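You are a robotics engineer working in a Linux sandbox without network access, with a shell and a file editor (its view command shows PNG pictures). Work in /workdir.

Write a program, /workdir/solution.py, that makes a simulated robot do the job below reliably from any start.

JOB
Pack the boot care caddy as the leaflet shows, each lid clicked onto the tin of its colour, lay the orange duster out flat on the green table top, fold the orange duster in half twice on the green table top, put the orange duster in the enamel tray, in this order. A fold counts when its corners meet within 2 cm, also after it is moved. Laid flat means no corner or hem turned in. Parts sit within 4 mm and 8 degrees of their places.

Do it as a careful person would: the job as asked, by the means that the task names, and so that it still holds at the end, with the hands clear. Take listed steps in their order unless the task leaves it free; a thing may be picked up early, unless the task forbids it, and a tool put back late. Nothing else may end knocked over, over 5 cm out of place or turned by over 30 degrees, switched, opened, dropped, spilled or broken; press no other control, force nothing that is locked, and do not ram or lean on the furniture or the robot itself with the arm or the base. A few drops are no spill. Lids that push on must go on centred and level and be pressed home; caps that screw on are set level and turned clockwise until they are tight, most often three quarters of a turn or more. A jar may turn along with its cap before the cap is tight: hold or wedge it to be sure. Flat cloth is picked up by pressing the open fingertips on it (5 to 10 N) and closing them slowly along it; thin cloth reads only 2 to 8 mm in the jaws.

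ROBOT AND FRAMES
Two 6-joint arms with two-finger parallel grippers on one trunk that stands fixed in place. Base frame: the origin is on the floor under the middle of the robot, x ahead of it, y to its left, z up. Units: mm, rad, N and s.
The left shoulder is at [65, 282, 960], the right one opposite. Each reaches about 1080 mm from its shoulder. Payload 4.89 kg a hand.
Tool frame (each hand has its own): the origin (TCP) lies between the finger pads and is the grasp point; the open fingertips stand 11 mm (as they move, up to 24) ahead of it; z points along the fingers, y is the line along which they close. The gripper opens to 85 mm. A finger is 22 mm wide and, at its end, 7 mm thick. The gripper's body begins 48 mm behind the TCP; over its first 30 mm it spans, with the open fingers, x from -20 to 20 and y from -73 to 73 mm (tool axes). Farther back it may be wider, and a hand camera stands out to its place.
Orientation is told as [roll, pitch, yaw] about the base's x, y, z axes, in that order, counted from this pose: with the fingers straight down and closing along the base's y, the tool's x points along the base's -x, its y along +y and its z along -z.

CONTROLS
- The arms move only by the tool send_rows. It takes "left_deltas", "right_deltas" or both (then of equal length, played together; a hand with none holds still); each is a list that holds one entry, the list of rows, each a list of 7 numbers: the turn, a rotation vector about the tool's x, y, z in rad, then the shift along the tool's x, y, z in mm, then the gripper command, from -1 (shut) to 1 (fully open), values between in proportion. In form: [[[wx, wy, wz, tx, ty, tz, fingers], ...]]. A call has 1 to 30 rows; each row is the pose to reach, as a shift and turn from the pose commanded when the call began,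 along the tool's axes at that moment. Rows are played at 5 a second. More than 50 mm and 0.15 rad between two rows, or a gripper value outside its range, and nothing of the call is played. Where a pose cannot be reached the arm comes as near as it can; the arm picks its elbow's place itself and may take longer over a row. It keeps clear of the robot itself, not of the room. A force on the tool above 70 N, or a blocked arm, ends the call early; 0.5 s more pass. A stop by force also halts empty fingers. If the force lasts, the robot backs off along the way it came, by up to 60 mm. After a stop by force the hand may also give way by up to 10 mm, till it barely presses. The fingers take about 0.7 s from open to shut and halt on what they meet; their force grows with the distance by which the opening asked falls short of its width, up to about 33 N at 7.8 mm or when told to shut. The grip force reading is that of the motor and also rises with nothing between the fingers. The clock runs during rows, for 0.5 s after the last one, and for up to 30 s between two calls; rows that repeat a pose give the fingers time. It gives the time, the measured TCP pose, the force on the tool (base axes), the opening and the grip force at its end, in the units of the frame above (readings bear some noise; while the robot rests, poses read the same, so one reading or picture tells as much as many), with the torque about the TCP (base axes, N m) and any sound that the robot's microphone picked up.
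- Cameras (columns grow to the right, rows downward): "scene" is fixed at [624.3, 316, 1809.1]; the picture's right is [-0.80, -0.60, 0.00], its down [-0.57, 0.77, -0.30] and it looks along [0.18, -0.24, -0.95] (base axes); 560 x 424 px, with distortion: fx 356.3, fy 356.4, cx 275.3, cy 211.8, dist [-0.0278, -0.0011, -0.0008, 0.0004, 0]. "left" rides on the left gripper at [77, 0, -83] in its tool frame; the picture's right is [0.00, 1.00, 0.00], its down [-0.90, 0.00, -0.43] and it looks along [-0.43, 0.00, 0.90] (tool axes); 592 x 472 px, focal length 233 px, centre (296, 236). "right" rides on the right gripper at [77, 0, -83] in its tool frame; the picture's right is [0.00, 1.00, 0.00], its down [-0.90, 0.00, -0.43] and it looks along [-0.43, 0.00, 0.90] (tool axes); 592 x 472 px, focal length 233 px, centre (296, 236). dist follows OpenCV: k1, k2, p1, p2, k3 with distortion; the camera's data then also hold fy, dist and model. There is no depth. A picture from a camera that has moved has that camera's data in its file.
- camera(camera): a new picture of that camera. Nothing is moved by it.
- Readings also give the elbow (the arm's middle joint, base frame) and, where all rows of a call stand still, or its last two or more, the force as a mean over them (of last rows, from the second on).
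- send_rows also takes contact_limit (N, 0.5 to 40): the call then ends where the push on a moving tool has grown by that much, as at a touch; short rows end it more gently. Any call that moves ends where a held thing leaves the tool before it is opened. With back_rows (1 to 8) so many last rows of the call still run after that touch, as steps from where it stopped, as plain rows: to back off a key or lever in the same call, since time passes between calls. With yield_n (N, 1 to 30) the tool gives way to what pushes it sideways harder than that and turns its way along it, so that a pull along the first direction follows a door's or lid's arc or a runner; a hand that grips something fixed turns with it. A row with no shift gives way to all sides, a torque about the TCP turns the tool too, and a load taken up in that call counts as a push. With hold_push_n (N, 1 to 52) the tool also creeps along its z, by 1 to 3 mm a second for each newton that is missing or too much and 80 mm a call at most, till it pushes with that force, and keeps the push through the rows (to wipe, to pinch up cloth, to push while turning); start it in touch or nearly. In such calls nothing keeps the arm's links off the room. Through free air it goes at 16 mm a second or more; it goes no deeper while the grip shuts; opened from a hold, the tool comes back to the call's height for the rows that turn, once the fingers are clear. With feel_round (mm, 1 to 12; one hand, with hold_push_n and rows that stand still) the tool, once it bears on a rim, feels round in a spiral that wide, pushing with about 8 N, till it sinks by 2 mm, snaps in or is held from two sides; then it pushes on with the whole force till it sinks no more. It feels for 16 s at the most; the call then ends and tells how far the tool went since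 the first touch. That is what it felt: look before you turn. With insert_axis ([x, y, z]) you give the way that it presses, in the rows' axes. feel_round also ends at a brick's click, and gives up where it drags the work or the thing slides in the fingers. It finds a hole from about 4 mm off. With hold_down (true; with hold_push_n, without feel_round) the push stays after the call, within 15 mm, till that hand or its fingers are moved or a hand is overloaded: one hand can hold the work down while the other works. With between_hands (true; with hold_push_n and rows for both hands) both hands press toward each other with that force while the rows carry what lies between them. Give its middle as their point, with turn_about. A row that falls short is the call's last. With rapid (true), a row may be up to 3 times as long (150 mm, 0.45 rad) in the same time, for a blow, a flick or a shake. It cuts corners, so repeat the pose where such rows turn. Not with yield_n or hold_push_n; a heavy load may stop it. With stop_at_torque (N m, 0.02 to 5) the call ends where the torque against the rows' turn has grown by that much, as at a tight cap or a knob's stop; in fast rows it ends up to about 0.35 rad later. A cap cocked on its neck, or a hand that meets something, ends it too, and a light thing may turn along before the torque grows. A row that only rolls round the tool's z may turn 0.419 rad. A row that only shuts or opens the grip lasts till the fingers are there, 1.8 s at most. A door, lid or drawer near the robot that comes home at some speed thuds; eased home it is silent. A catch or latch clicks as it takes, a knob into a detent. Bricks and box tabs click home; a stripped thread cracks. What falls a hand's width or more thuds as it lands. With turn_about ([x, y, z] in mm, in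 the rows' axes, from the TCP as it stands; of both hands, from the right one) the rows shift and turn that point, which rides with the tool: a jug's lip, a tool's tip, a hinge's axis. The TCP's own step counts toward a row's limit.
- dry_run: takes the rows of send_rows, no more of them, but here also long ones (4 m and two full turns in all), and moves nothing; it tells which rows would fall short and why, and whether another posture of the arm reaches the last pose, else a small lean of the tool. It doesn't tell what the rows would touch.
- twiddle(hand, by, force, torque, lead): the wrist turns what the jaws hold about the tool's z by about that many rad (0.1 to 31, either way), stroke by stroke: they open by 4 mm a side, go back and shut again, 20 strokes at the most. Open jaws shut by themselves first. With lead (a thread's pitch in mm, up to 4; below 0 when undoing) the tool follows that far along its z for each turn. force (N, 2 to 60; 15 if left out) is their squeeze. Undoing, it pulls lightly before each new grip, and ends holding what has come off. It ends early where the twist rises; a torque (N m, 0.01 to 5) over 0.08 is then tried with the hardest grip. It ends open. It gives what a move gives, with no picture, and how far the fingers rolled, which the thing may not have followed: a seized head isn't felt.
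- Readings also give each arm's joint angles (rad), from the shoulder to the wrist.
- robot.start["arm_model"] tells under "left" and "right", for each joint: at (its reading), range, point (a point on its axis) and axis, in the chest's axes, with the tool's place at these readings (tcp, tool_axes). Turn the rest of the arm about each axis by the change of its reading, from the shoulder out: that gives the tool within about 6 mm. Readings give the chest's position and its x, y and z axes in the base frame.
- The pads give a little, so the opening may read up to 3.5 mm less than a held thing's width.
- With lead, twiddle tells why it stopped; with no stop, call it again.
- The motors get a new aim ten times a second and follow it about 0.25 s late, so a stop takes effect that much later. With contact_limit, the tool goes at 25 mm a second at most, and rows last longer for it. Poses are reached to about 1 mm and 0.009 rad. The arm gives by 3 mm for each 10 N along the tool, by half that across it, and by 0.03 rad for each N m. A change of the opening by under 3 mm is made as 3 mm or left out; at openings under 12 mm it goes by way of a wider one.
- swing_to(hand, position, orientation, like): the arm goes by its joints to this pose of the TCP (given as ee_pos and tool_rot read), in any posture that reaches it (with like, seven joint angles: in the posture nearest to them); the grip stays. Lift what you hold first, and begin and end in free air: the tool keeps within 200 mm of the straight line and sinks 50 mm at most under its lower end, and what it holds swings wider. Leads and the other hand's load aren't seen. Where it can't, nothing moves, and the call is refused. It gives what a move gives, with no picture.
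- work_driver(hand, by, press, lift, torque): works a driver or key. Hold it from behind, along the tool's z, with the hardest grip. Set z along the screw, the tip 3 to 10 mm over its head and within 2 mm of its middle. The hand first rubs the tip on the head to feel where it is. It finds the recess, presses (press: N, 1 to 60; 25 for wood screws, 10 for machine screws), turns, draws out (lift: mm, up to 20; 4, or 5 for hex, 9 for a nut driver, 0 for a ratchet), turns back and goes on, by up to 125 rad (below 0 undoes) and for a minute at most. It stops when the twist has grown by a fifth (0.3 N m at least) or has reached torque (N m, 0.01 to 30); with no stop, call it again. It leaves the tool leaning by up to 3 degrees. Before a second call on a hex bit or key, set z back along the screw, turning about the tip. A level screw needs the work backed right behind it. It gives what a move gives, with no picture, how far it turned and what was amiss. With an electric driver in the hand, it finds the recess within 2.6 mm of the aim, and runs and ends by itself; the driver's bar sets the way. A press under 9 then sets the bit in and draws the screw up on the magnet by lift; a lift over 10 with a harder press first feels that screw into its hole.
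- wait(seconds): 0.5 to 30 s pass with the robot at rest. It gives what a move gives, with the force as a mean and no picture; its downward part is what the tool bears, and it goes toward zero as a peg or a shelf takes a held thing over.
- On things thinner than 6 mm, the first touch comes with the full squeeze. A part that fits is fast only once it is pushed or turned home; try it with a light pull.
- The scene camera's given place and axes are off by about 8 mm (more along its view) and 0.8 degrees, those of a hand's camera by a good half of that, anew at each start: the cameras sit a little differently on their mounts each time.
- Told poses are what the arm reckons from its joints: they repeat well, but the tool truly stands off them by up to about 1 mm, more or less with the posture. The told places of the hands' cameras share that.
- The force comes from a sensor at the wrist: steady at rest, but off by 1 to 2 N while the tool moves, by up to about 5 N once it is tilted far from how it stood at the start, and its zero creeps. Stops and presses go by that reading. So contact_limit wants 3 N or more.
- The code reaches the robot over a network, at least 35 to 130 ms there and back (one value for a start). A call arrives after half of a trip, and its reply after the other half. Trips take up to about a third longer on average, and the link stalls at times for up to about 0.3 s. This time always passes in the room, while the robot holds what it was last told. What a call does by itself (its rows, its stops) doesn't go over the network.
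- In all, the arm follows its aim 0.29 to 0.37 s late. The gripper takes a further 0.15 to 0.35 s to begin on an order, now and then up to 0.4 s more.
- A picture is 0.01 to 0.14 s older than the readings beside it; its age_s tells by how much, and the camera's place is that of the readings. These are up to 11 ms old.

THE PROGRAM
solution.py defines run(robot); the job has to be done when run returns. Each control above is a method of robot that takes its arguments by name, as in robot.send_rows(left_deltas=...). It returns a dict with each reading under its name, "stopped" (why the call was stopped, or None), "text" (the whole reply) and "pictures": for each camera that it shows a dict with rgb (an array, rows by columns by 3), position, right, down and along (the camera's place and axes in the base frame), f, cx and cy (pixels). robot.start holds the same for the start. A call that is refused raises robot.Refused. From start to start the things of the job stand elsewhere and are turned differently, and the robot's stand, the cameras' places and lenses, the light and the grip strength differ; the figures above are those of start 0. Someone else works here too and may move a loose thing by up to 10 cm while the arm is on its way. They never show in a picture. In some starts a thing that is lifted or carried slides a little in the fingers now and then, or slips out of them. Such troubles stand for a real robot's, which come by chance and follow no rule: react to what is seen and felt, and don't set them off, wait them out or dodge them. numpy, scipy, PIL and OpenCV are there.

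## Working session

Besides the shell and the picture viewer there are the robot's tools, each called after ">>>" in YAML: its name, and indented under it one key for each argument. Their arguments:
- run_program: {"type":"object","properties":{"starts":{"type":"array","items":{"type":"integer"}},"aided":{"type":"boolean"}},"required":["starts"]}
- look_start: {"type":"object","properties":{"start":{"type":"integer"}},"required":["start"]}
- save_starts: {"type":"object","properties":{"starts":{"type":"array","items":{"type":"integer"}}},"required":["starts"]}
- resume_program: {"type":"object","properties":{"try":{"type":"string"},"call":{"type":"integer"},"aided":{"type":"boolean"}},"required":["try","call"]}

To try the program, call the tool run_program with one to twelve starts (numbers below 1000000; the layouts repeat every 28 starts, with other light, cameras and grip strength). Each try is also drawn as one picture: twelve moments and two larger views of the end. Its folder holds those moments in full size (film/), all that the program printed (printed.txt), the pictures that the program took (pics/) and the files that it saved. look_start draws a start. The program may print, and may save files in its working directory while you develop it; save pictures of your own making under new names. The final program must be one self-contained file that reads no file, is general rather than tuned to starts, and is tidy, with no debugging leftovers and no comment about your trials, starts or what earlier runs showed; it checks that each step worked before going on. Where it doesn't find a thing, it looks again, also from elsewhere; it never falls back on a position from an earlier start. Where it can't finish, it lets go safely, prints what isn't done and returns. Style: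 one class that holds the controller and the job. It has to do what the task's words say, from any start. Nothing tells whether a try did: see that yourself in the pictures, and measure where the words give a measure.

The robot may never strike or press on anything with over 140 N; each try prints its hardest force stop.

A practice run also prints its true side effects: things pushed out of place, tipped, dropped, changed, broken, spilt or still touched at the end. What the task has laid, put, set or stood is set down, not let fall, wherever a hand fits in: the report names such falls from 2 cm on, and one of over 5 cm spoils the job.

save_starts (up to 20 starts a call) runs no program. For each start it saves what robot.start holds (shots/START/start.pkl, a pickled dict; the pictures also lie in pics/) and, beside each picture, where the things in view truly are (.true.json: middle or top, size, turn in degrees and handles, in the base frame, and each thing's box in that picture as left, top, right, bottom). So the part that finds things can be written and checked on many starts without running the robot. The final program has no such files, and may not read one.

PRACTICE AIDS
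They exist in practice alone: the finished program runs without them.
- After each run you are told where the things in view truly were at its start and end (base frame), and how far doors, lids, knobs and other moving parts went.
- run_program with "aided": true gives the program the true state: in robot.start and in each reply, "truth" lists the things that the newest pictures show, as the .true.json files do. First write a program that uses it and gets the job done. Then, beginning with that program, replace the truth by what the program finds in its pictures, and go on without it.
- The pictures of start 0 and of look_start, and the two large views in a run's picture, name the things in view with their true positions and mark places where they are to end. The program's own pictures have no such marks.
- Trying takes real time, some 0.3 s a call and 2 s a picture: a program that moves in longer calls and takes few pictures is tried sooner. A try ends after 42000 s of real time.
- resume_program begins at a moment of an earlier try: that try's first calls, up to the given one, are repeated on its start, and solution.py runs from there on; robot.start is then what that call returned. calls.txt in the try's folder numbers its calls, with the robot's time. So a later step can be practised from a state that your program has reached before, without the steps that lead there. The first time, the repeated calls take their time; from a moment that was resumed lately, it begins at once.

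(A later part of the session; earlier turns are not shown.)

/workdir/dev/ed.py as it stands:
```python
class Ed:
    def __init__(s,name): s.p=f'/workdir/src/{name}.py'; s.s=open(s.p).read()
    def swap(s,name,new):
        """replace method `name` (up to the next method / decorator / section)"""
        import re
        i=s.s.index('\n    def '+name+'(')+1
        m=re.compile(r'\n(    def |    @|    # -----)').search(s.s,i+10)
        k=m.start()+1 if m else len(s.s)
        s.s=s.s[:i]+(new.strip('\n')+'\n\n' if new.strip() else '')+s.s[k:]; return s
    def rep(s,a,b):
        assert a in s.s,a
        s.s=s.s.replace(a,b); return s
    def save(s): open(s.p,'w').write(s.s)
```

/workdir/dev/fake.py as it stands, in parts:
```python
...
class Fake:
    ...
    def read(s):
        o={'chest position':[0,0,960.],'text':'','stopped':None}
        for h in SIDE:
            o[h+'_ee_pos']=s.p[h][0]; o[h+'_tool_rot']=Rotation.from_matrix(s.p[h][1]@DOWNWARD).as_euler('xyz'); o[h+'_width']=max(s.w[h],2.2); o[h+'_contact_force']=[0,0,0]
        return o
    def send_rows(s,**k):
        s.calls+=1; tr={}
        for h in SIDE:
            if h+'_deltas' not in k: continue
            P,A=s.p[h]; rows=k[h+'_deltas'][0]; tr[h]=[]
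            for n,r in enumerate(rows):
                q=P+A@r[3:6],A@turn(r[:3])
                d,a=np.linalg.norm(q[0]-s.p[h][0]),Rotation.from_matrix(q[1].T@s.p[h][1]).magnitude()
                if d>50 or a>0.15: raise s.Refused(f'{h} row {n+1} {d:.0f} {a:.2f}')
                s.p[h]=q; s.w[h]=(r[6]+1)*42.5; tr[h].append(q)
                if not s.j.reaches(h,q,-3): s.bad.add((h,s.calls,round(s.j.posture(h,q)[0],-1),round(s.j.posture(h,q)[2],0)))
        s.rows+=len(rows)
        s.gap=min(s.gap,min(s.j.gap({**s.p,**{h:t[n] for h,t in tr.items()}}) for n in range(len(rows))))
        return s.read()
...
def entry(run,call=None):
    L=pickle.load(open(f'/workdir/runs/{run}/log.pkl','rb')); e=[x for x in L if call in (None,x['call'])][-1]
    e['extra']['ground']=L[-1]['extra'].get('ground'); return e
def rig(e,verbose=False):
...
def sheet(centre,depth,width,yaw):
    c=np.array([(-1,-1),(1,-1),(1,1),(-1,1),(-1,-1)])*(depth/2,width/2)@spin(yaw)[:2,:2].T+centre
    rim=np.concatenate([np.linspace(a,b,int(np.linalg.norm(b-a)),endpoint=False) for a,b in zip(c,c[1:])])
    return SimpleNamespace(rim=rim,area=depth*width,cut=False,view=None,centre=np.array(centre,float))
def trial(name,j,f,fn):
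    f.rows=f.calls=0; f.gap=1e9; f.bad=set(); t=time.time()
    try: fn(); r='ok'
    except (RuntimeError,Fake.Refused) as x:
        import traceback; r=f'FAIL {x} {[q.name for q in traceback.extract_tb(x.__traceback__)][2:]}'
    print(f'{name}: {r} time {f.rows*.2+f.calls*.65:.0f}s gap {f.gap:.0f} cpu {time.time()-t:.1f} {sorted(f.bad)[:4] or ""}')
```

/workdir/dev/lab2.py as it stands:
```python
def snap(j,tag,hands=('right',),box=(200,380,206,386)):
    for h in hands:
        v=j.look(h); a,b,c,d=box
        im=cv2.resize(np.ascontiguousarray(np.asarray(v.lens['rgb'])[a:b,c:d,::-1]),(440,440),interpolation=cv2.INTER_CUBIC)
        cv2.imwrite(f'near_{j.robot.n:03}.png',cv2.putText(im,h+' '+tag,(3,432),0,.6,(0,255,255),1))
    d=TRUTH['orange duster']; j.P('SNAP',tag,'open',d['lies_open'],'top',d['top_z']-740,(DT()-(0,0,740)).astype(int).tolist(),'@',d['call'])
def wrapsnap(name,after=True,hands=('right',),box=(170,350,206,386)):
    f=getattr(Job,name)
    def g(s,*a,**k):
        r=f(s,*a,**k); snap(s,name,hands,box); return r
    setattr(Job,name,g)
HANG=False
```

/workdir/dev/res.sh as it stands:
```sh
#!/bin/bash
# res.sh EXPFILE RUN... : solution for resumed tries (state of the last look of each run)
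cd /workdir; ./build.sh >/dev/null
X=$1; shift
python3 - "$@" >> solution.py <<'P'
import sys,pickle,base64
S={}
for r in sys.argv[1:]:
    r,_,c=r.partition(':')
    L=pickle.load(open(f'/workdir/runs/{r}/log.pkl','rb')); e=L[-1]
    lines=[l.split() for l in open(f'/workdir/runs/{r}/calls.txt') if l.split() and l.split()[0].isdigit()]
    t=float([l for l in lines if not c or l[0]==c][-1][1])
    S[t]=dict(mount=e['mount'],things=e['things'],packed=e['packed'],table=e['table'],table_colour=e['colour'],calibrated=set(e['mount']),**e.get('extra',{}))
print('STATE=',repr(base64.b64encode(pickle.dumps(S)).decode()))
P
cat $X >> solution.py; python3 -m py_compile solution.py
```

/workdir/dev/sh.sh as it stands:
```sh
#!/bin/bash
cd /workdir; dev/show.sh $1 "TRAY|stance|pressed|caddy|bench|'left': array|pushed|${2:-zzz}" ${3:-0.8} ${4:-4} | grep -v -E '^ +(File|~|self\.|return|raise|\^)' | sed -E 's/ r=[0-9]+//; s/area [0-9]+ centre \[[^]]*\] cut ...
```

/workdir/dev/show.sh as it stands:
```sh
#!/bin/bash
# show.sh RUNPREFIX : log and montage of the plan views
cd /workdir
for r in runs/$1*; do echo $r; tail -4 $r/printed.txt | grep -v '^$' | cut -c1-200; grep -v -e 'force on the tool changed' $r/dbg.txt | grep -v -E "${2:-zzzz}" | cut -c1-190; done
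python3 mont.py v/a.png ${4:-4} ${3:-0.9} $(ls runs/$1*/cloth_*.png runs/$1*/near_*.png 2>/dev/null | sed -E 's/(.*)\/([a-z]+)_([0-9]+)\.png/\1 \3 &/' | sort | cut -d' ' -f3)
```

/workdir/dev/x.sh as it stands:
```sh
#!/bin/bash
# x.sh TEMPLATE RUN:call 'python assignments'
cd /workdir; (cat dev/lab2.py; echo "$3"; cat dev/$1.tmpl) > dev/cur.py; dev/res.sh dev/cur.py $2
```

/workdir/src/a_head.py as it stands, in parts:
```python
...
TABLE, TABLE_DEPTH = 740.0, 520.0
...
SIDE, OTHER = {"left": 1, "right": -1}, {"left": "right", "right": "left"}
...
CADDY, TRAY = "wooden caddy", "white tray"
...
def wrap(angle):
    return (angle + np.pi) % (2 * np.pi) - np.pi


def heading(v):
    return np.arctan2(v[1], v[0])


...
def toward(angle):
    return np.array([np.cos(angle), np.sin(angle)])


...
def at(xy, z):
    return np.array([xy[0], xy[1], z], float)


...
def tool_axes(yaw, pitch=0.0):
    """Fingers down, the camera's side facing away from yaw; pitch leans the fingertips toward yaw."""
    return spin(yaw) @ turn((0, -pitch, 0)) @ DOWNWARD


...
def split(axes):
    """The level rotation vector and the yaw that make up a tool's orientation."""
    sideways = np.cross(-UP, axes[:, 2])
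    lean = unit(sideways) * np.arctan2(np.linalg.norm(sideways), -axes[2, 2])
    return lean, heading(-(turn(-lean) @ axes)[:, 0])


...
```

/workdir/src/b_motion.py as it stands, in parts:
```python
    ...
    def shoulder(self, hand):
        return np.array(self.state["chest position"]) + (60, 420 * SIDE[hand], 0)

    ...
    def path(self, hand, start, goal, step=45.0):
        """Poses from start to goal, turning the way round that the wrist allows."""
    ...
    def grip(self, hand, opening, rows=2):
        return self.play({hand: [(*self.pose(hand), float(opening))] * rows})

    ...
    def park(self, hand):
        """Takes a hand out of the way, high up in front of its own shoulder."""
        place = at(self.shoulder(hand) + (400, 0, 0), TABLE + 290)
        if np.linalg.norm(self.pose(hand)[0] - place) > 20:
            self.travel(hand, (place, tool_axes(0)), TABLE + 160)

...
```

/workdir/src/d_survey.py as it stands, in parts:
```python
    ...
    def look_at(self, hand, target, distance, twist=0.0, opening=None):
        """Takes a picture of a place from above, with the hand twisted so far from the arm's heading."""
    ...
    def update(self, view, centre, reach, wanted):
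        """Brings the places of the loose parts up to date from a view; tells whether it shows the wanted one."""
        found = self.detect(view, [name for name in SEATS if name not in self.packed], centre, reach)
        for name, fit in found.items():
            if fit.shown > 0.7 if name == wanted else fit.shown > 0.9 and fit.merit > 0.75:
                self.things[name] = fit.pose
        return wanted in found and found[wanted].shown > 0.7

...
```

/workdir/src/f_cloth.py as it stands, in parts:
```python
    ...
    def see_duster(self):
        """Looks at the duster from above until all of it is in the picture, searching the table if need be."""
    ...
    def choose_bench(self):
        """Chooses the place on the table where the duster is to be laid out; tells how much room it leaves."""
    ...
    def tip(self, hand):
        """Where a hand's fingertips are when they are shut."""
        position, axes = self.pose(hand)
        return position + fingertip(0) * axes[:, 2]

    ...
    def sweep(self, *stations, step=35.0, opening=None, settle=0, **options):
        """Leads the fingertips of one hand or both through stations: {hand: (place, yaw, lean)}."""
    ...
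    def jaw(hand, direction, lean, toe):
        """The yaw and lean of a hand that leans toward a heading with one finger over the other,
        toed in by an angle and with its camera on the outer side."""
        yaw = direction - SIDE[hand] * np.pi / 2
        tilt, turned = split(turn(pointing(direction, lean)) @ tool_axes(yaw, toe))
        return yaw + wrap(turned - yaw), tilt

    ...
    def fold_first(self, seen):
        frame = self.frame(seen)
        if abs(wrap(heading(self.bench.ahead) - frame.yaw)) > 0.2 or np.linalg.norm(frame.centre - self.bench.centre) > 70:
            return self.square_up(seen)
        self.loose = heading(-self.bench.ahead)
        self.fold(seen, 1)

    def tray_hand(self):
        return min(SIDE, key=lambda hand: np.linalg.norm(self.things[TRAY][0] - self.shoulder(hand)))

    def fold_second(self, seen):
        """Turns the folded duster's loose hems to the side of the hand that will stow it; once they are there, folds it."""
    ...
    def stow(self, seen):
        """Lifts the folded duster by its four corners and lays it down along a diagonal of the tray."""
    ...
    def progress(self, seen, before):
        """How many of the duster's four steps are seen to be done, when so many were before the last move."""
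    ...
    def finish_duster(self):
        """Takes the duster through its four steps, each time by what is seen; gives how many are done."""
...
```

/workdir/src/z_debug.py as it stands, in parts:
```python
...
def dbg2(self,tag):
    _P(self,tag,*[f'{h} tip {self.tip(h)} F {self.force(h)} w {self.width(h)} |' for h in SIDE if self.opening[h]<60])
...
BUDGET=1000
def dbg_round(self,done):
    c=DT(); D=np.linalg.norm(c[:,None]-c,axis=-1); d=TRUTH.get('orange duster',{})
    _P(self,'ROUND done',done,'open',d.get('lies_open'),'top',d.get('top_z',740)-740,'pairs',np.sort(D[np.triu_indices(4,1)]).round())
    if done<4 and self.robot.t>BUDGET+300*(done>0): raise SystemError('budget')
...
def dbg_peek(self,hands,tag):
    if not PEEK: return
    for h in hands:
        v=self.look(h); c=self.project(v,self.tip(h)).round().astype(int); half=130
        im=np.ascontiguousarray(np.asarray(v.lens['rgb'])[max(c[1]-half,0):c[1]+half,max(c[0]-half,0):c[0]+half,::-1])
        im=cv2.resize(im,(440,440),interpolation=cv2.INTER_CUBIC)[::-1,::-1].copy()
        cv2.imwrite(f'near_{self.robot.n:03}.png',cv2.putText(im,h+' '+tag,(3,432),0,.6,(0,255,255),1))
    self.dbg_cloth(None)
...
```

```bash
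cd /workdir && ls -d runs/058_* runs/044_* && cat > dev/t27.py <<'EOF'
from fake import *
import os
for run in sorted(os.listdir('/workdir/runs')):
    if not run.startswith('058_'): continue
    e=entry(run)
    if e['extra']['bench'] is None: continue
    j,f,_=rig(e); b=j.bench; a=heading(b.ahead); j.dbg_peek=lambda *a:None
    j.P=lambda *a:a[0] in('stow','dodge','detour') and print('    ',*a) or a[0]=='clasp' and print('    ',a[2])
    f.p={h:(at(j.shoulder(h)+(400,0,0),TABLE+290),tool_axes(0)) for h in SIDE}; j.state.update(f.read())
    print(run,int(run.split('start')[1])%28,b.edge,j.things[TRAY][0],np.degrees(heading(j.things[TRAY][1][:,0])).round())
    def sil(v,c,level=2):
        if level>2: return sheet(b.edge+(46+75)*b.ahead,150,cur[1],a)
        return sheet(j.duster,*cur,a)
    j.silhouette=sil
    cur=(300,300); j.duster=b.centre
    trial(' fold1',j,f,lambda:j.fold_first(j.see_duster()))
    cur=(150,300); j.duster=b.edge+120*b.ahead
    trial(' turn',j,f,lambda:j.fold_second(j.see_duster()))
    cur=(300,150)
    trial(' fold2',j,f,lambda:j.fold_second(j.see_duster()))
    cur=(150,150); j.duster=b.edge+120*b.ahead
    j.width=lambda h:max(f.w[h],4.3)
    j.see_tray=lambda v:(j.park(OTHER[j.tray_hand()]),j.look_at(j.tray_hand(),j.things[TRAY][0],340))
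    trial(' stow',j,f,lambda:(j.stow(j.see_duster()),j.see_duster()))
EOF
cd dev && python3 t27.py
```

```text
runs/044_start196
runs/044_start197
runs/044_start198
runs/044_start200
runs/044_start201
runs/044_start203
runs/044_start205
runs/044_start207
runs/044_start213
runs/044_start215
runs/044_start219
runs/044_start223
runs/058_start196
runs/058_start197
runs/058_start200
runs/058_start201
runs/058_start203
runs/058_start205
runs/058_start207
runs/058_start212
runs/058_start215
runs/058_start219
runs/058_start222
runs/058_start223
058_start196 0 [592.  52.] [ 726.29 -228.65  740.  ] 84.0
     {'left': 1.0999999999999999, 'right': 1.25}
 fold1: ok time 55s gap 126 cpu 1.2 
     detour [0. 0.]
 turn: ok time 24s gap 44 cpu 0.2 
     {'left': 1.25, 'right': 1.25}
 fold2: ok time 58s gap 20 cpu 1.3 
     {'right': 1.25}
     stow [45.   39.45] 0.09688152689111895
 stow: ok time 73s gap 20 cpu 0.9 
058_start197 1 [592.  -4.] [ 726.9  -347.67  740.  ] 89.0
     {'left': 1.2, 'right': 1.2}
 fold1: ok time 54s gap 126 cpu 1.3 
     detour [0. 0.]
 turn: ok time 24s gap 48 cpu 0.2 
     {'left': 1.25, 'right': 1.25}
 fold2: ok time 57s gap 20 cpu 1.3 
     {'right': 1.25}
     stow [45.   44.09] 0.015810158425377807
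 stow: ok time 71s gap 20 cpu 0.9 
058_start201 5 [592.  36.] [ 728.98 -257.85  740.  ] 74.0
     {'left': 1.15, 'right': 1.25}
 fold1: ok time 55s gap 126 cpu 1.2 
     detour [0. 0.]
 turn: ok time 24s gap 44 cpu 0.2 
     {'left': 1.25, 'right': 1.25}
 fold2: ok time 58s gap 20 cpu 1.3 
     {'right': 1.25}
     stow [45.   29.24] 0.275089138149486
 stow: ok time 73s gap 20 cpu 0.9 
058_start203 7 [592.  -0.] [ 745.26 -375.69  740.  ] 99.0
     {'left': 1.2, 'right': 1.2}
 fold1: ok time 54s gap 126 cpu 1.3 
     detour [0. 0.]
 turn: ok time 24s gap 48 cpu 0.2 
     {'left': 1.25, 'right': 1.25}
 fold2: ok time 57s gap 20 cpu 1.3 
     {'right': 1.25}
     stow [45.   53.71] 0.15199467085531282
 stow: ok time 72s gap 20 cpu 0.9 [('right', 26, np.float64(380.0), np.float64(-3.0)), ('right', 26, np.float64(390.0), np.float64(-3.0)), ('right', 27, np.float64(390.0), np.float64(-3.0)), ('right', 27, np.float64(400.0), np.float64(-3.0))]
058_start205 9 [592.95  -0.99] [ 737.43 -313.05  740.  ] 101.0
     {'left': 1.2, 'right': 1.2}
 fold1: ok time 54s gap 126 cpu 1.3 
     detour [0. 0.]
 turn: ok time 24s gap 48 cpu 0.2 
     {'left': 1.25, 'right': 1.25}
 fold2: ok time 57s gap 20 cpu 1.3 
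     {'right': 1.25}
     stow [45.29 56.09] 0.18848132984817845
 stow: ok time 71s gap 20 cpu 0.9 
058_start207 11 [592.  -0.] [ 738.77 -307.49  740.  ] 81.0
     {'left': 1.2, 'right': 1.2}
 fold1: ok time 54s gap 126 cpu 1.3 
     detour [-11.   0.]
 turn: ok time 24s gap 48 cpu 0.2 
     {'left': 1.25, 'right': 1.25}
 fold2: ok time 57s gap 20 cpu 1.3 
     {'right': 1.25}
     stow [45.   35.96] 0.15776237148262418
 stow: ok time 74s gap 20 cpu 0.9 
058_start212 16 [512.39  94.95] [922.3  227.04 740.  ] 7.0
     {'left': 1.25, 'right': 1.25}
 fold1: ok time 53s gap 45 cpu 1.3 [('left', 19, np.float64(110.0), np.float64(0.0)), ('left', 19, np.float64(120.0), np.float64(0.0)), ('left', 19, np.float64(130.0), np.float64(-0.0)), ('left', 19, np.float64(150.0), np.float64(-0.0))]
     detour [0. 0.]
     dodge right 45 -0.8 [0. 0. 0.]
 turn: ok time 26s gap 13 cpu 0.3 
     {'left': 1.25, 'right': 1.25}
 fold2: ok time 62s gap 26 cpu 1.3 
     {'left': 1.25}
     stow [ 44.77 141.61] 1.6901836190972255
 stow: ok time 68s gap 39 cpu 1.1 
058_start215 19 [592. 104.] [ 715.18 -183.32  740.  ] 84.0
     {'left': 1.0499999999999998, 'right': 1.25}
 fold1: ok time 55s gap 126 cpu 1.3 
     detour [0. 0.]
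 turn: ok time 25s gap 38 cpu 0.3 
     {'left': 1.15, 'right': 1.25}
 fold2: ok time 58s gap 20 cpu 1.3 
     {'right': 1.25}
     stow [45.   38.82] 0.1078831409796912
 stow: ok time 73s gap 20 cpu 0.9 
058_start219 23 [592.  16.] [ 727.01 -311.03  740.  ] 85.0
     {'left': 1.15, 'right': 1.2}
 fold1: ok time 54s gap 126 cpu 1.2 
     detour [0. 0.]
 turn: ok time 24s gap 46 cpu 0.2 
     {'left': 1.25, 'right': 1.25}
 fold2: ok time 57s gap 20 cpu 1.3 
     {'right': 1.25}
     stow [45.   40.43] 0.07981748339369332
 stow: ok time 74s gap 20 cpu 0.9 
058_start222 26 [516. 144.] [956.33 314.04 740.  ] -0.0
     {'left': 1.25, 'right': 1.25}
 fold1: ok time 53s gap 50 cpu 1.3 [('left', 19, np.float64(100.0), np.float64(0.0)), ('left', 19, np.float64(110.0), np.float64(0.0)), ('left', 19, np.float64(120.0), np.float64(0.0)), ('left', 19, np.float64(130.0), np.float64(0.0))]
     detour [0. 0.]
     dodge right 45 -0.8 [0. 0. 0.]
 turn: ok time 26s gap 16 cpu 0.4 [('left', 8, np.float64(170.0), np.float64(0.0)), ('left', 8, np.float64(170.0), np.float64(1.0)), ('right', 8, np.float64(810.0), np.float64(0.0)), ('right', 8, np.float64(820.0), np.float64(0.0))]
     {'left': 1.25, 'right': 1.25}
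 fold2: ok time 62s gap 26 cpu 1.3 [('left', 20, np.float64(160.0), np.float64(0.0)), ('left', 21, np.float64(170.0), np.float64(0.0))]
     {'left': 1.25}
     stow [ 45.   134.61] 1.7742426371794289
 stow: ok time 68s gap 30 cpu 1.2 
058_start223 27 [596. -64.] [ 725.13 -399.34  740.  ] 89.0
     {'left': 1.25, 'right': 1.0999999999999999}
 fold1: ok time 54s gap 126 cpu 1.3 
     detour [0. 0.]
 turn: ok time 23s gap 27 cpu 0.2 
     {'left': 1.25, 'right': 1.25}
 fold2: ok time 57s gap 20 cpu 1.3 
     {'right': 1.15}
     stow [45.  44.4] 0.010518033296230911
 stow: ok time 71s gap 20 cpu 0.8 
```

```bash
cd /workdir && sed -i 's/s.bad.add((h,s.calls,round(s.j.posture(h,q)\[0\],-1),round(s.j.posture(h,q)\[2\],0)))/s.bad.add((h,s.calls,int(round(s.j.posture(h,q)[0],-1)),*np.round(s.j.posture(h,q)[2:],1).tolist()))/' dev/fake.py && cd dev && for b in 0.0 0.12 0.24; do echo BIAS $b; sed -i "s/, -0.[0-9]*, 0.[0-9]*) for hand, side in SIDE.items()}/, -$b, $b) for hand, side in SIDE.items()}/" ../src/f_cloth.py; sed "s/if not run.startswith('058_')/if run not in('058_start212','058_start222')/" t27.py > tmp.py; python3 tmp.py | grep -v -E "stow|detour|turn|dodge"; done; sed "s/if not run.startswith('058_')/if run not in('058_start203',)/" t27.py > tmp.py; python3 tmp.py | tail -1
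```

```text
BIAS 0.0
058_start212 16 [512.39  94.95] [922.3  227.04 740.  ] 7.0
     {'left': 1.25, 'right': 0.8999999999999997}
 fold1: ok time 53s gap 45 cpu 1.3 [('right', 11, 570, -2.8, 2.1), ('right', 11, 580, -2.9, 2.1), ('right', 11, 590, -3.0, 2.1), ('right', 11, 600, -3.1, 2.2)]
     {'left': 1.25, 'right': 0.8999999999999997}
 fold2: ok time 62s gap 22 cpu 1.3 [('right', 12, 510, -2.8, 2.2), ('right', 12, 520, -2.9, 2.3), ('right', 12, 530, -3.0, 2.3), ('right', 13, 530, -3.0, 2.4)]
     {'left': 1.25}
058_start222 26 [516. 144.] [956.33 314.04 740.  ] -0.0
     {'left': 1.25, 'right': 0.8999999999999997}
 fold1: ok time 54s gap 50 cpu 1.3 [('right', 11, 600, -2.8, 2.2), ('right', 11, 610, -2.9, 2.2), ('right', 11, 630, -3.0, 2.2), ('right', 12, 630, -3.0, 2.3)]
     {'left': 1.25, 'right': 0.8999999999999997}
 fold2: ok time 62s gap 26 cpu 1.3 [('right', 12, 540, -2.8, 2.3), ('right', 12, 550, -2.8, 2.3), ('right', 12, 560, -2.9, 2.4), ('right', 13, 560, -2.9, 2.4)]
     {'left': 1.25}
BIAS 0.12
058_start212 16 [512.39  94.95] [922.3  227.04 740.  ] 7.0
     {'left': 1.25, 'right': 0.8999999999999997}
 fold1: ok time 53s gap 45 cpu 1.3 [('right', 11, 560, -2.8, 2.4), ('right', 11, 570, -2.9, 2.4), ('right', 12, 570, -2.9, 2.5), ('right', 12, 570, -2.9, 2.6)]
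     {'left': 1.25, 'right': 0.8999999999999997}
 fold2: ok time 62s gap 26 cpu 1.3 [('right', 12, 490, -2.8, 2.6), ('right', 12, 500, -2.9, 2.6), ('right', 13, 500, -2.9, 2.7), ('right', 13, 500, -2.9, 2.8)]
     {'left': 1.25}
058_start222 26 [516. 144.] [956.33 314.04 740.  ] -0.0
     {'left': 1.25, 'right': 0.8999999999999997}
 fold1: ok time 53s gap 50 cpu 1.4 [('left', 19, 160, 0.3, 2.6), ('left', 20, 160, 0.1, 2.8), ('left', 20, 160, 0.2, 2.7), ('right', 11, 600, -2.8, 2.5)]
     {'left': 1.25, 'right': 1.25}
 fold2: ok time 62s gap 26 cpu 1.3 
     {'left': 1.25}
BIAS 0.24
058_start212 16 [512.39  94.95] [922.3  227.04 740.  ] 7.0
     {'left': 1.25, 'right': 1.25}
 fold1: ok time 53s gap 45 cpu 1.2 [('left', 19, 140, 0.1, 2.8), ('left', 19, 150, 0.0, 2.9), ('left', 19, 160, -0.1, 2.9), ('left', 20, 140, 0.0, 3.0)]
     {'left': 1.25, 'right': 1.25}
 fold2: ok time 62s gap 26 cpu 1.3 
     {'left': 1.25}
058_start222 26 [516. 144.] [956.33 314.04 740.  ] -0.0
     {'left': 1.25, 'right': 1.25}
 fold1: ok time 53s gap 50 cpu 1.2 [('left', 19, 130, 0.3, 2.7), ('left', 19, 130, 0.4, 2.7), ('left', 19, 140, 0.2, 2.8), ('left', 19, 150, 0.1, 2.8)]
     {'left': 1.25, 'right': 1.25}
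 fold2: ok time 62s gap 26 cpu 1.2 
     {'left': 1.25}
 stow: ok time 72s gap 20 cpu 0.8 [('right', 26, 380, -2.8, 3.2), ('right', 26, 390, -2.8, 3.2), ('right', 27, 390, -2.8, 3.0), ('right', 27, 400, -2.8, 2.9)]
```

```bash
cd /workdir && python3 - <<'EOF'
import sys; sys.path.insert(0,'dev')
from ed import Ed
Ed('f_cloth').rep("0.25 - side * np.clip(wrap(heading(edge) - heading(ahead)) / 4, -0.24, 0.24)","0.25 - np.clip(side * wrap(heading(edge) - heading(ahead)) / 4, 0, 0.35)").save()
EOF
cat > dev/x29.tmpl <<'EOF'
def experiment(j):
    global ROUNDS,BUDGET
    j.pinched={}; BUDGET=9999
    j.park('right'); j.choose_bench(); j.loose=heading(-j.bench.ahead)
    prog=j.progress; first=[BEFORE]
    j.progress=lambda s,b:prog(s,first.pop() if first else b)
    ROUNDS=NR
    j.P('DONE',j.finish_duster())
EOF
(cd dev; sed "s/if not run.startswith('058_')/if run not in('058_start212','058_start222')/" t27.py > tmp.py; python3 tmp.py | grep fold); dev/x.sh x29 "058_start205:342" 'NR=4;BEFORE=2'
```

```text
 fold1: ok time 53s gap 45 cpu 1.2 
 fold2: FAIL the arms would meet ['fold_second', 'fold', 'clasp', 'sweep', 'play', 'dodge'] time 45s gap 17 cpu 0.8 
 fold1: ok time 53s gap 50 cpu 1.2 
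 fold2: FAIL the arms would meet ['fold_second', 'fold', 'lead', 'sweep', 'play'] time 44s gap 15 cpu 0.8 
```

>>> resume_program:
  try: "058_start205"
  call: 342
  aided: true

```text
start 205: the program ran to its end; ended at 887 s after 80 calls; force stops 0; side effects: none; picture: runs/066_start205/film.png
truly, at the start (base frame, mm): boot care caddy middle [966.0, 296.0, 753.0], turned -71.0 degrees; black polish tin middle [720.0, 298.0, 757.0], turned -60.0 degrees; red polish tin middle [745.0, 210.0, 757.0], turned -71.0 degrees; green polish tin middle [687.0, 50.0, 757.0], turned 33.0 degrees; black shoe brush middle [826.0, 170.0, 757.0], turned -74.0 degrees; yellow shoe brush middle [798.0, 374.0, 757.0], turned -176.0 degrees; leather oil bottle middle [880.0, -17.0, 777.0], turned -180.0 degrees; black tin lid middle [659.0, 206.0, 746.0], turned -90.0 degrees; red tin lid middle [652.0, 397.0, 746.0], turned -96.0 degrees; green tin lid middle [628.0, 301.0, 746.0], turned 80.0 degrees; orange duster middle [943.0, -376.0, 764.0], its own corners [[1001.0, -310.0, 744.0], [1025.0, -358.0, 745.0], [859.0, -373.0, 759.0], [884.0, -282.0, 746.0]], 28% lying open; green table top top [850.0, -260.0, 740.0], turned -90.0 degrees; tray top [737.0, -313.0, 744.0], turned -79.0 degrees; enamel tray middle [737.0, -313.0, 752.0], turned -79.0 degrees; roller wing nut middle [790.0, -725.0, 883.0], turned -90.0 degrees; end collar middle [790.0, -725.0, 866.0], turned -90.0 degrees
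truly, at the end (base frame, mm): boot care caddy middle [966.0, 296.0, 753.0], turned -71.0 degrees; black polish tin middle [956.0, 390.0, 769.0], turned -59.0 degrees; red polish tin middle [978.0, 325.0, 769.0], turned -59.0 degrees; green polish tin middle [1001.0, 262.0, 769.0], turned 46.0 degrees; black shoe brush middle [914.0, 341.0, 769.0], turned -71.0 degrees; yellow shoe brush middle [953.0, 225.0, 769.0], turned 109.0 degrees; leather oil bottle middle [1021.0, 206.0, 789.0], turned 171.0 degrees; black tin lid middle [956.0, 390.0, 783.0], turned -89.0 degrees; red tin lid middle [978.0, 325.0, 783.0], turned -131.0 degrees; green tin lid middle [1001.0, 262.0, 783.0], turned 69.0 degrees; orange duster middle [732.0, -314.0, 749.0], its own corners [[672.0, -382.0, 758.0], [680.0, -380.0, 761.0], [676.0, -394.0, 757.0], [677.0, -393.0, 759.0]], 27% lying open; green table top top [850.0, -260.0, 740.0], turned -90.0 degrees; tray top [737.0, -313.0, 744.0], turned -79.0 degrees; enamel tray middle [737.0, -313.0, 752.0], turned -79.0 degrees; rusty toothed disc middle [880.0, -590.0, 746.0], turned -90.0 degrees; roller wing nut middle [790.0, -725.0, 883.0], turned -90.0 degrees
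```

```bash
cd /workdir && dev/sh.sh 066 zzz 0.7 5
```

```text
runs/066_start205
 4 t=721 edge points 157 593.0442172398491 0.29083898663520036
 4 t=721 edge 590.6512988802355 -0.17877087686109264 [571.1 589.8 590.9 591.3]
 6 t=724 CLOTH open 0.49 top 755.0 [[674,149,741],[668,144,746],[667,-147,742],[670,-147,741]]
 6 t=724 frame -0.2 156 302 area 49.8 fill 0.954 blunt [3.7 2.4 1. 5.5] [91. 83. 88. 92.] 365
 6 t=724 ROUND done 2 open 0.49 top 15.0 pairs [ 3. 9. 291. 291. 296. 296.]
 6 t=724 detour [0. 0.]
 12 t=741 glided left tip [699.8 67.6 741.5] F [1.9 1.4 8. ] w 0.0 | right tip [799.6 -37.1 741.2] F [-1.7 -2.2 8.6] w 0.0 |
 16 t=750 CLOTH open 0.51 top 756.0 [[597,-43,741],[602,-49,746],[890,-60,742],[891,-57,741]]
 16 t=750 frame -2.2 304 153 area 49.1 fill 0.951 blunt [5.8 5.6 1.8 1.7] [92. 89. 84. 88.] 326
 16 t=750 ROUND done 2 open 0.51 top 16.0 pairs [ 3. 9. 288. 289. 293. 294.]
 16 t=750 present 298.57932153386014 [-35. 1.4] 2.0000000000000027
 22 t=763 glided left tip [626.4 70.2 741.3] F [ 2.6 0.4 10.1] w 0.0 | right tip [625.7 -38.3 741.1] F [ 1.9 -0.9 8. ] w 0.0 |
 26 t=771 CLOTH open 0.5 top 753.0 [[571,-47,727],[570,-52,738],[861,-53,742],[861,-50,741]]
 26 t=771 present 298.57932153386014 [-1.6 0.1] -0.49999999999999434
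 31 t=780 CLOTH None open 0.5 top 762.0 [[579,-47,741],[576,-48,762],[861,-53,742],[861,-50,741]]
 35 t=788 clasped left tip [585.9 76. 742.3] F [ 1.3 -1.2 2.2] w 2.3 | right tip [585.5 -40. 742. ] F [-2.3 0.9 6.5] w 2.3 |
 39 t=800 CLOTH open 0.3 top 822.0 [[718,-47,817],[718,-50,818],[627,-47,747],[629,-49,748]]
 40 t=800 CLOTH open 0.3 top 822.0 [[718,-47,817],[718,-49,818],[627,-47,747],[629,-49,748]]
 40 t=800 shifts [([53.3, 6. ]),([62.1, 6.6])]
 43 t=804 CLOTH None open 0.25 top 768.0 [[635,-45,762],[634,-48,763],[626,-47,745],[628,-49,746]]
 49 t=816 CLOTH open 0.25 top 761.0 [[625,-45,748],[629,-47,754],[627,-48,746],[628,-50,746]]
 49 t=816 frame 1.8 152 156 area 25.0 fill 0.949 blunt [3.7 4.5 3.3 3.7] [96. 84. 95. 93.] 325
 49 t=816 ROUND done 3 open 0.25 top 21.0 pairs [2. 4. 6. 7. 8. 9.]
 52 t=822 present 150.50118717733267 [-59.6 -5.9] -2.0000000000000027
 58 t=836 glided left tip [621. 71.9 742.4] F [1.7 1.1 9.5] w 0.0 | right tip [620.5 -39.7 743.2] F [1.6 0.8 8.8] w 0.0 |
 62 t=844 CLOTH open 0.26 top 760.0 [[565,-48,733],[566,-50,740],[567,-50,729],[568,-52,733]]
 62 t=844 present 150.50118717733267 [-1.1 -0. ] 0.49999999999999434
 63 t=847 clasp {'right': ([583.,-36.])} {'right': 1.25}
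 67 t=858 CLOTH None open 0.26 top 763.0 [[565,-47,757],[569,-47,763],[568,-46,743],[568,-51,754]]
 71 t=864 clasped right tip [583.4 -35.4 742.2] F [-0.9 1.5 7.7] w 6.9 |
 71 t=864 stow [44.8 56. ] 0.19585438530130972
 73 t=871 CLOTH None open 0.09 top 987.0 [[786,-223,984],[790,-225,984],[789,-227,983],[791,-227,987]]
 75 t=876 CLOTH None open 0.26 top 780.0 [[682,-371,779],[687,-373,779],[687,-374,776],[687,-376,780]]
 80 t=887 CLOTH open 0.27 top 762.0 [[672,-382,758],[680,-380,761],[676,-394,757],[677,-393,759]]
 80 t=887 frame 6.3 162 162 area 26.1 fill 0.897 blunt [1.7 2.1 3. ] [96. 91. 86.] -10
 80 t=887 ROUND done 4 open 0.27 top 22.0 pairs [ 2. 9. 12. 13. 13. 15.]
 80 t=887 DONE 4
```

View /workdir/v/a.png

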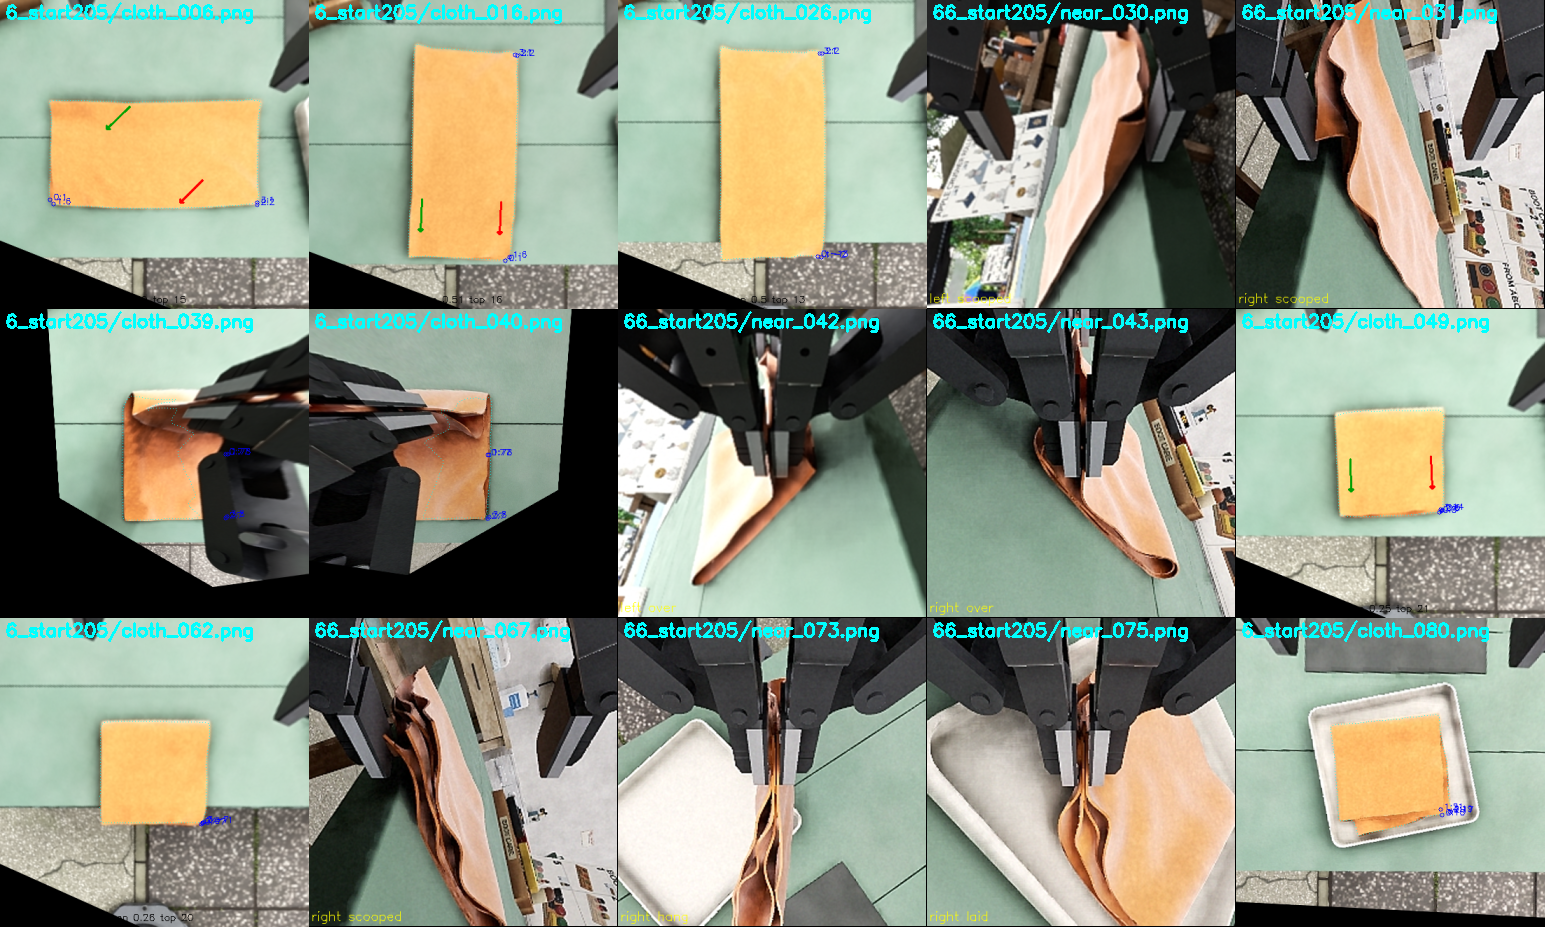

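```bash
cd /workdir && python3 - <<'EOF'
import sys; sys.path.insert(0,'dev')
from ed import Ed
Ed('f_cloth').rep("0.25 - np.clip(side * wrap(heading(edge) - heading(ahead)) / 4, 0, 0.35)","np.clip(0.25 - side * wrap(heading(edge) - heading(ahead)) / 4, -0.1, 0.28 * layers)").save()
EOF
cat > dev/x30.tmpl <<'EOF'
def experiment(j):
    global BUDGET
    BUDGET=9999; hand='right'; j.pinched={hand:np.pi/2}
    tray,axes=j.things[TRAY]; place=j.tip(hand); diagonal=np.radians(44.8); direction=np.radians(56)
    def stations(origin, direction, *course):
        return [{hand: (at(origin[:2] + along * toward(direction), TABLE + height),
                        *j.jaw(hand, direction, lean, 0.5 - np.pi / 4))} for along, height, lean in course]
    j.sweep(*stations(place, diagonal, *LIFT),*stations(tray, direction, (100, 225, 0)), step=23, settle=3)
    j.sweep(*stations(tray, direction, *LAY), step=15, settle=2)
    j.dbg_peek([hand], 'laid'); j.dbg2('laid')
    j.pinched.clear(); j.grip(hand, 16, 4); a,h,l=LAY[-1]
    j.sweep(*stations(tray, direction, (a-45*np.sin(l), h+45*np.cos(l), l)), step=9)
    j.sweep(*stations(tray, direction, (-106, 140, 0.4)))
    j.duster = tray[:2]; j.dbg_round(j.progress(j.see_duster(),3))
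EOF
(cd dev; sed "s/if not run.startswith('058_')/if run not in('058_start212','058_start222')/" t27.py > tmp.py; python3 tmp.py | grep fold); sed -n '408,416p' runs/066_start205/calls.txt | cut -c1-100; grep -n " 864" runs/066_start205/calls.txt | cut -c1-100;  dev/x.sh x30 "066_start205:413" 'LIFT=(10, 60, 0.8), (60, 150, 0.3), (80, 225, 0);LAY=(110,192,0),(75,180,0.35),(20,150,0.8),(-35,95,1.1),(-70,40,1.15)'
```

```text
 fold1: ok time 53s gap 45 cpu 1.2 
 fold2: ok time 62s gap 26 cpu 1.3 
 fold1: ok time 53s gap 50 cpu 1.2 
 fold2: ok time 62s gap 26 cpu 1.3 [('left', 20, 170, 0.3, 3.1)]
408 857.8 s send_rows
409 857.9 s camera
410 859.1 s send_rows
411 860.9 s send_rows
412 862.8 s send_rows
413 864.4 s send_rows
414 871.2 s send_rows
415 871.3 s camera
416 876.4 s send_rows
413:413 864.4 s send_rows
```

>>> resume_program:
  try: "066_start205"
  call: 413
  aided: true

```text
start 205: the program ran to its end; ended at 888 s after 8 calls; force stops 0; side effects: none; picture: runs/067_start205/film.png
truly, at the start (base frame, mm): boot care caddy middle [966.0, 296.0, 753.0], turned -71.0 degrees; black polish tin middle [720.0, 298.0, 757.0], turned -60.0 degrees; red polish tin middle [745.0, 210.0, 757.0], turned -71.0 degrees; green polish tin middle [687.0, 50.0, 757.0], turned 33.0 degrees; black shoe brush middle [826.0, 170.0, 757.0], turned -74.0 degrees; yellow shoe brush middle [798.0, 374.0, 757.0], turned -176.0 degrees; leather oil bottle middle [880.0, -17.0, 777.0], turned -180.0 degrees; black tin lid middle [659.0, 206.0, 746.0], turned -90.0 degrees; red tin lid middle [652.0, 397.0, 746.0], turned -96.0 degrees; green tin lid middle [628.0, 301.0, 746.0], turned 80.0 degrees; orange duster middle [943.0, -376.0, 764.0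], its own corners [[1001.0, -310.0, 744.0], [1025.0, -358.0, 745.0], [859.0, -373.0, 759.0], [884.0, -282.0, 746.0]], 28% lying open; green table top top [850.0, -260.0, 740.0], turned -90.0 degrees; tray top [737.0, -313.0, 744.0], turned -79.0 degrees; enamel tray middle [737.0, -313.0, 752.0], turned -79.0 degrees; roller wing nut middle [790.0, -725.0, 883.0], turned -90.0 degrees; end collar middle [790.0, -725.0, 866.0], turned -90.0 degrees
truly, at the end (base frame, mm): boot care caddy middle [966.0, 296.0, 753.0], turned -71.0 degrees; black polish tin middle [956.0, 390.0, 769.0], turned -59.0 degrees; red polish tin middle [978.0, 325.0, 769.0], turned -59.0 degrees; green polish tin middle [1001.0, 262.0, 769.0], turned 46.0 degrees; black shoe brush middle [914.0, 341.0, 769.0], turned -71.0 degrees; yellow shoe brush middle [953.0, 225.0, 769.0], turned 109.0 degrees; leather oil bottle middle [1021.0, 206.0, 789.0], turned 171.0 degrees; black tin lid middle [956.0, 390.0, 783.0], turned -89.0 degrees; red tin lid middle [978.0, 325.0, 783.0], turned -131.0 degrees; green tin lid middle [1001.0, 262.0, 783.0], turned 69.0 degrees; orange duster middle [728.0, -313.0, 752.0], its own corners [[658.0, -378.0, 756.0], [668.0, -379.0, 758.0], [658.0, -382.0, 754.0], [660.0, -382.0, 756.0]], 25% lying open; green table top top [850.0, -260.0, 740.0], turned -90.0 degrees; tray top [737.0, -313.0, 744.0], turned -79.0 degrees; enamel tray middle [737.0, -313.0, 752.0], turned -79.0 degrees; rusty toothed disc middle [880.0, -590.0, 746.0], turned -90.0 degrees; roller wing nut middle [790.0, -725.0, 883.0], turned -90.0 degrees
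```

```bash
cd /workdir; dev/sh.sh 067 zzz 0.7 5
```

```text
runs/067_start205
 3 t=877 CLOTH None open 0.24 top 792.0 [[676,-382,791],[681,-385,792],[682,-383,788],[681,-387,791]]
 3 t=877 laid right tip [ 698. -371.7 780.8] F [-1.3 1.8 3.7] w 4.3 |
 8 t=888 CLOTH open 0.25 top 767.0 [[658,-378,756],[668,-379,758],[658,-382,754],[660,-382,756]]
 8 t=888 frame 2.3 149 157 area 24.5 fill 0.939 blunt [3. 3.4 2.1 0.2] [ 89. 86. 94. 101.] -4
 8 t=888 ROUND done 4 open 0.25 top 27.0 pairs [ 3. 4. 4. 9. 10. 11.]
```

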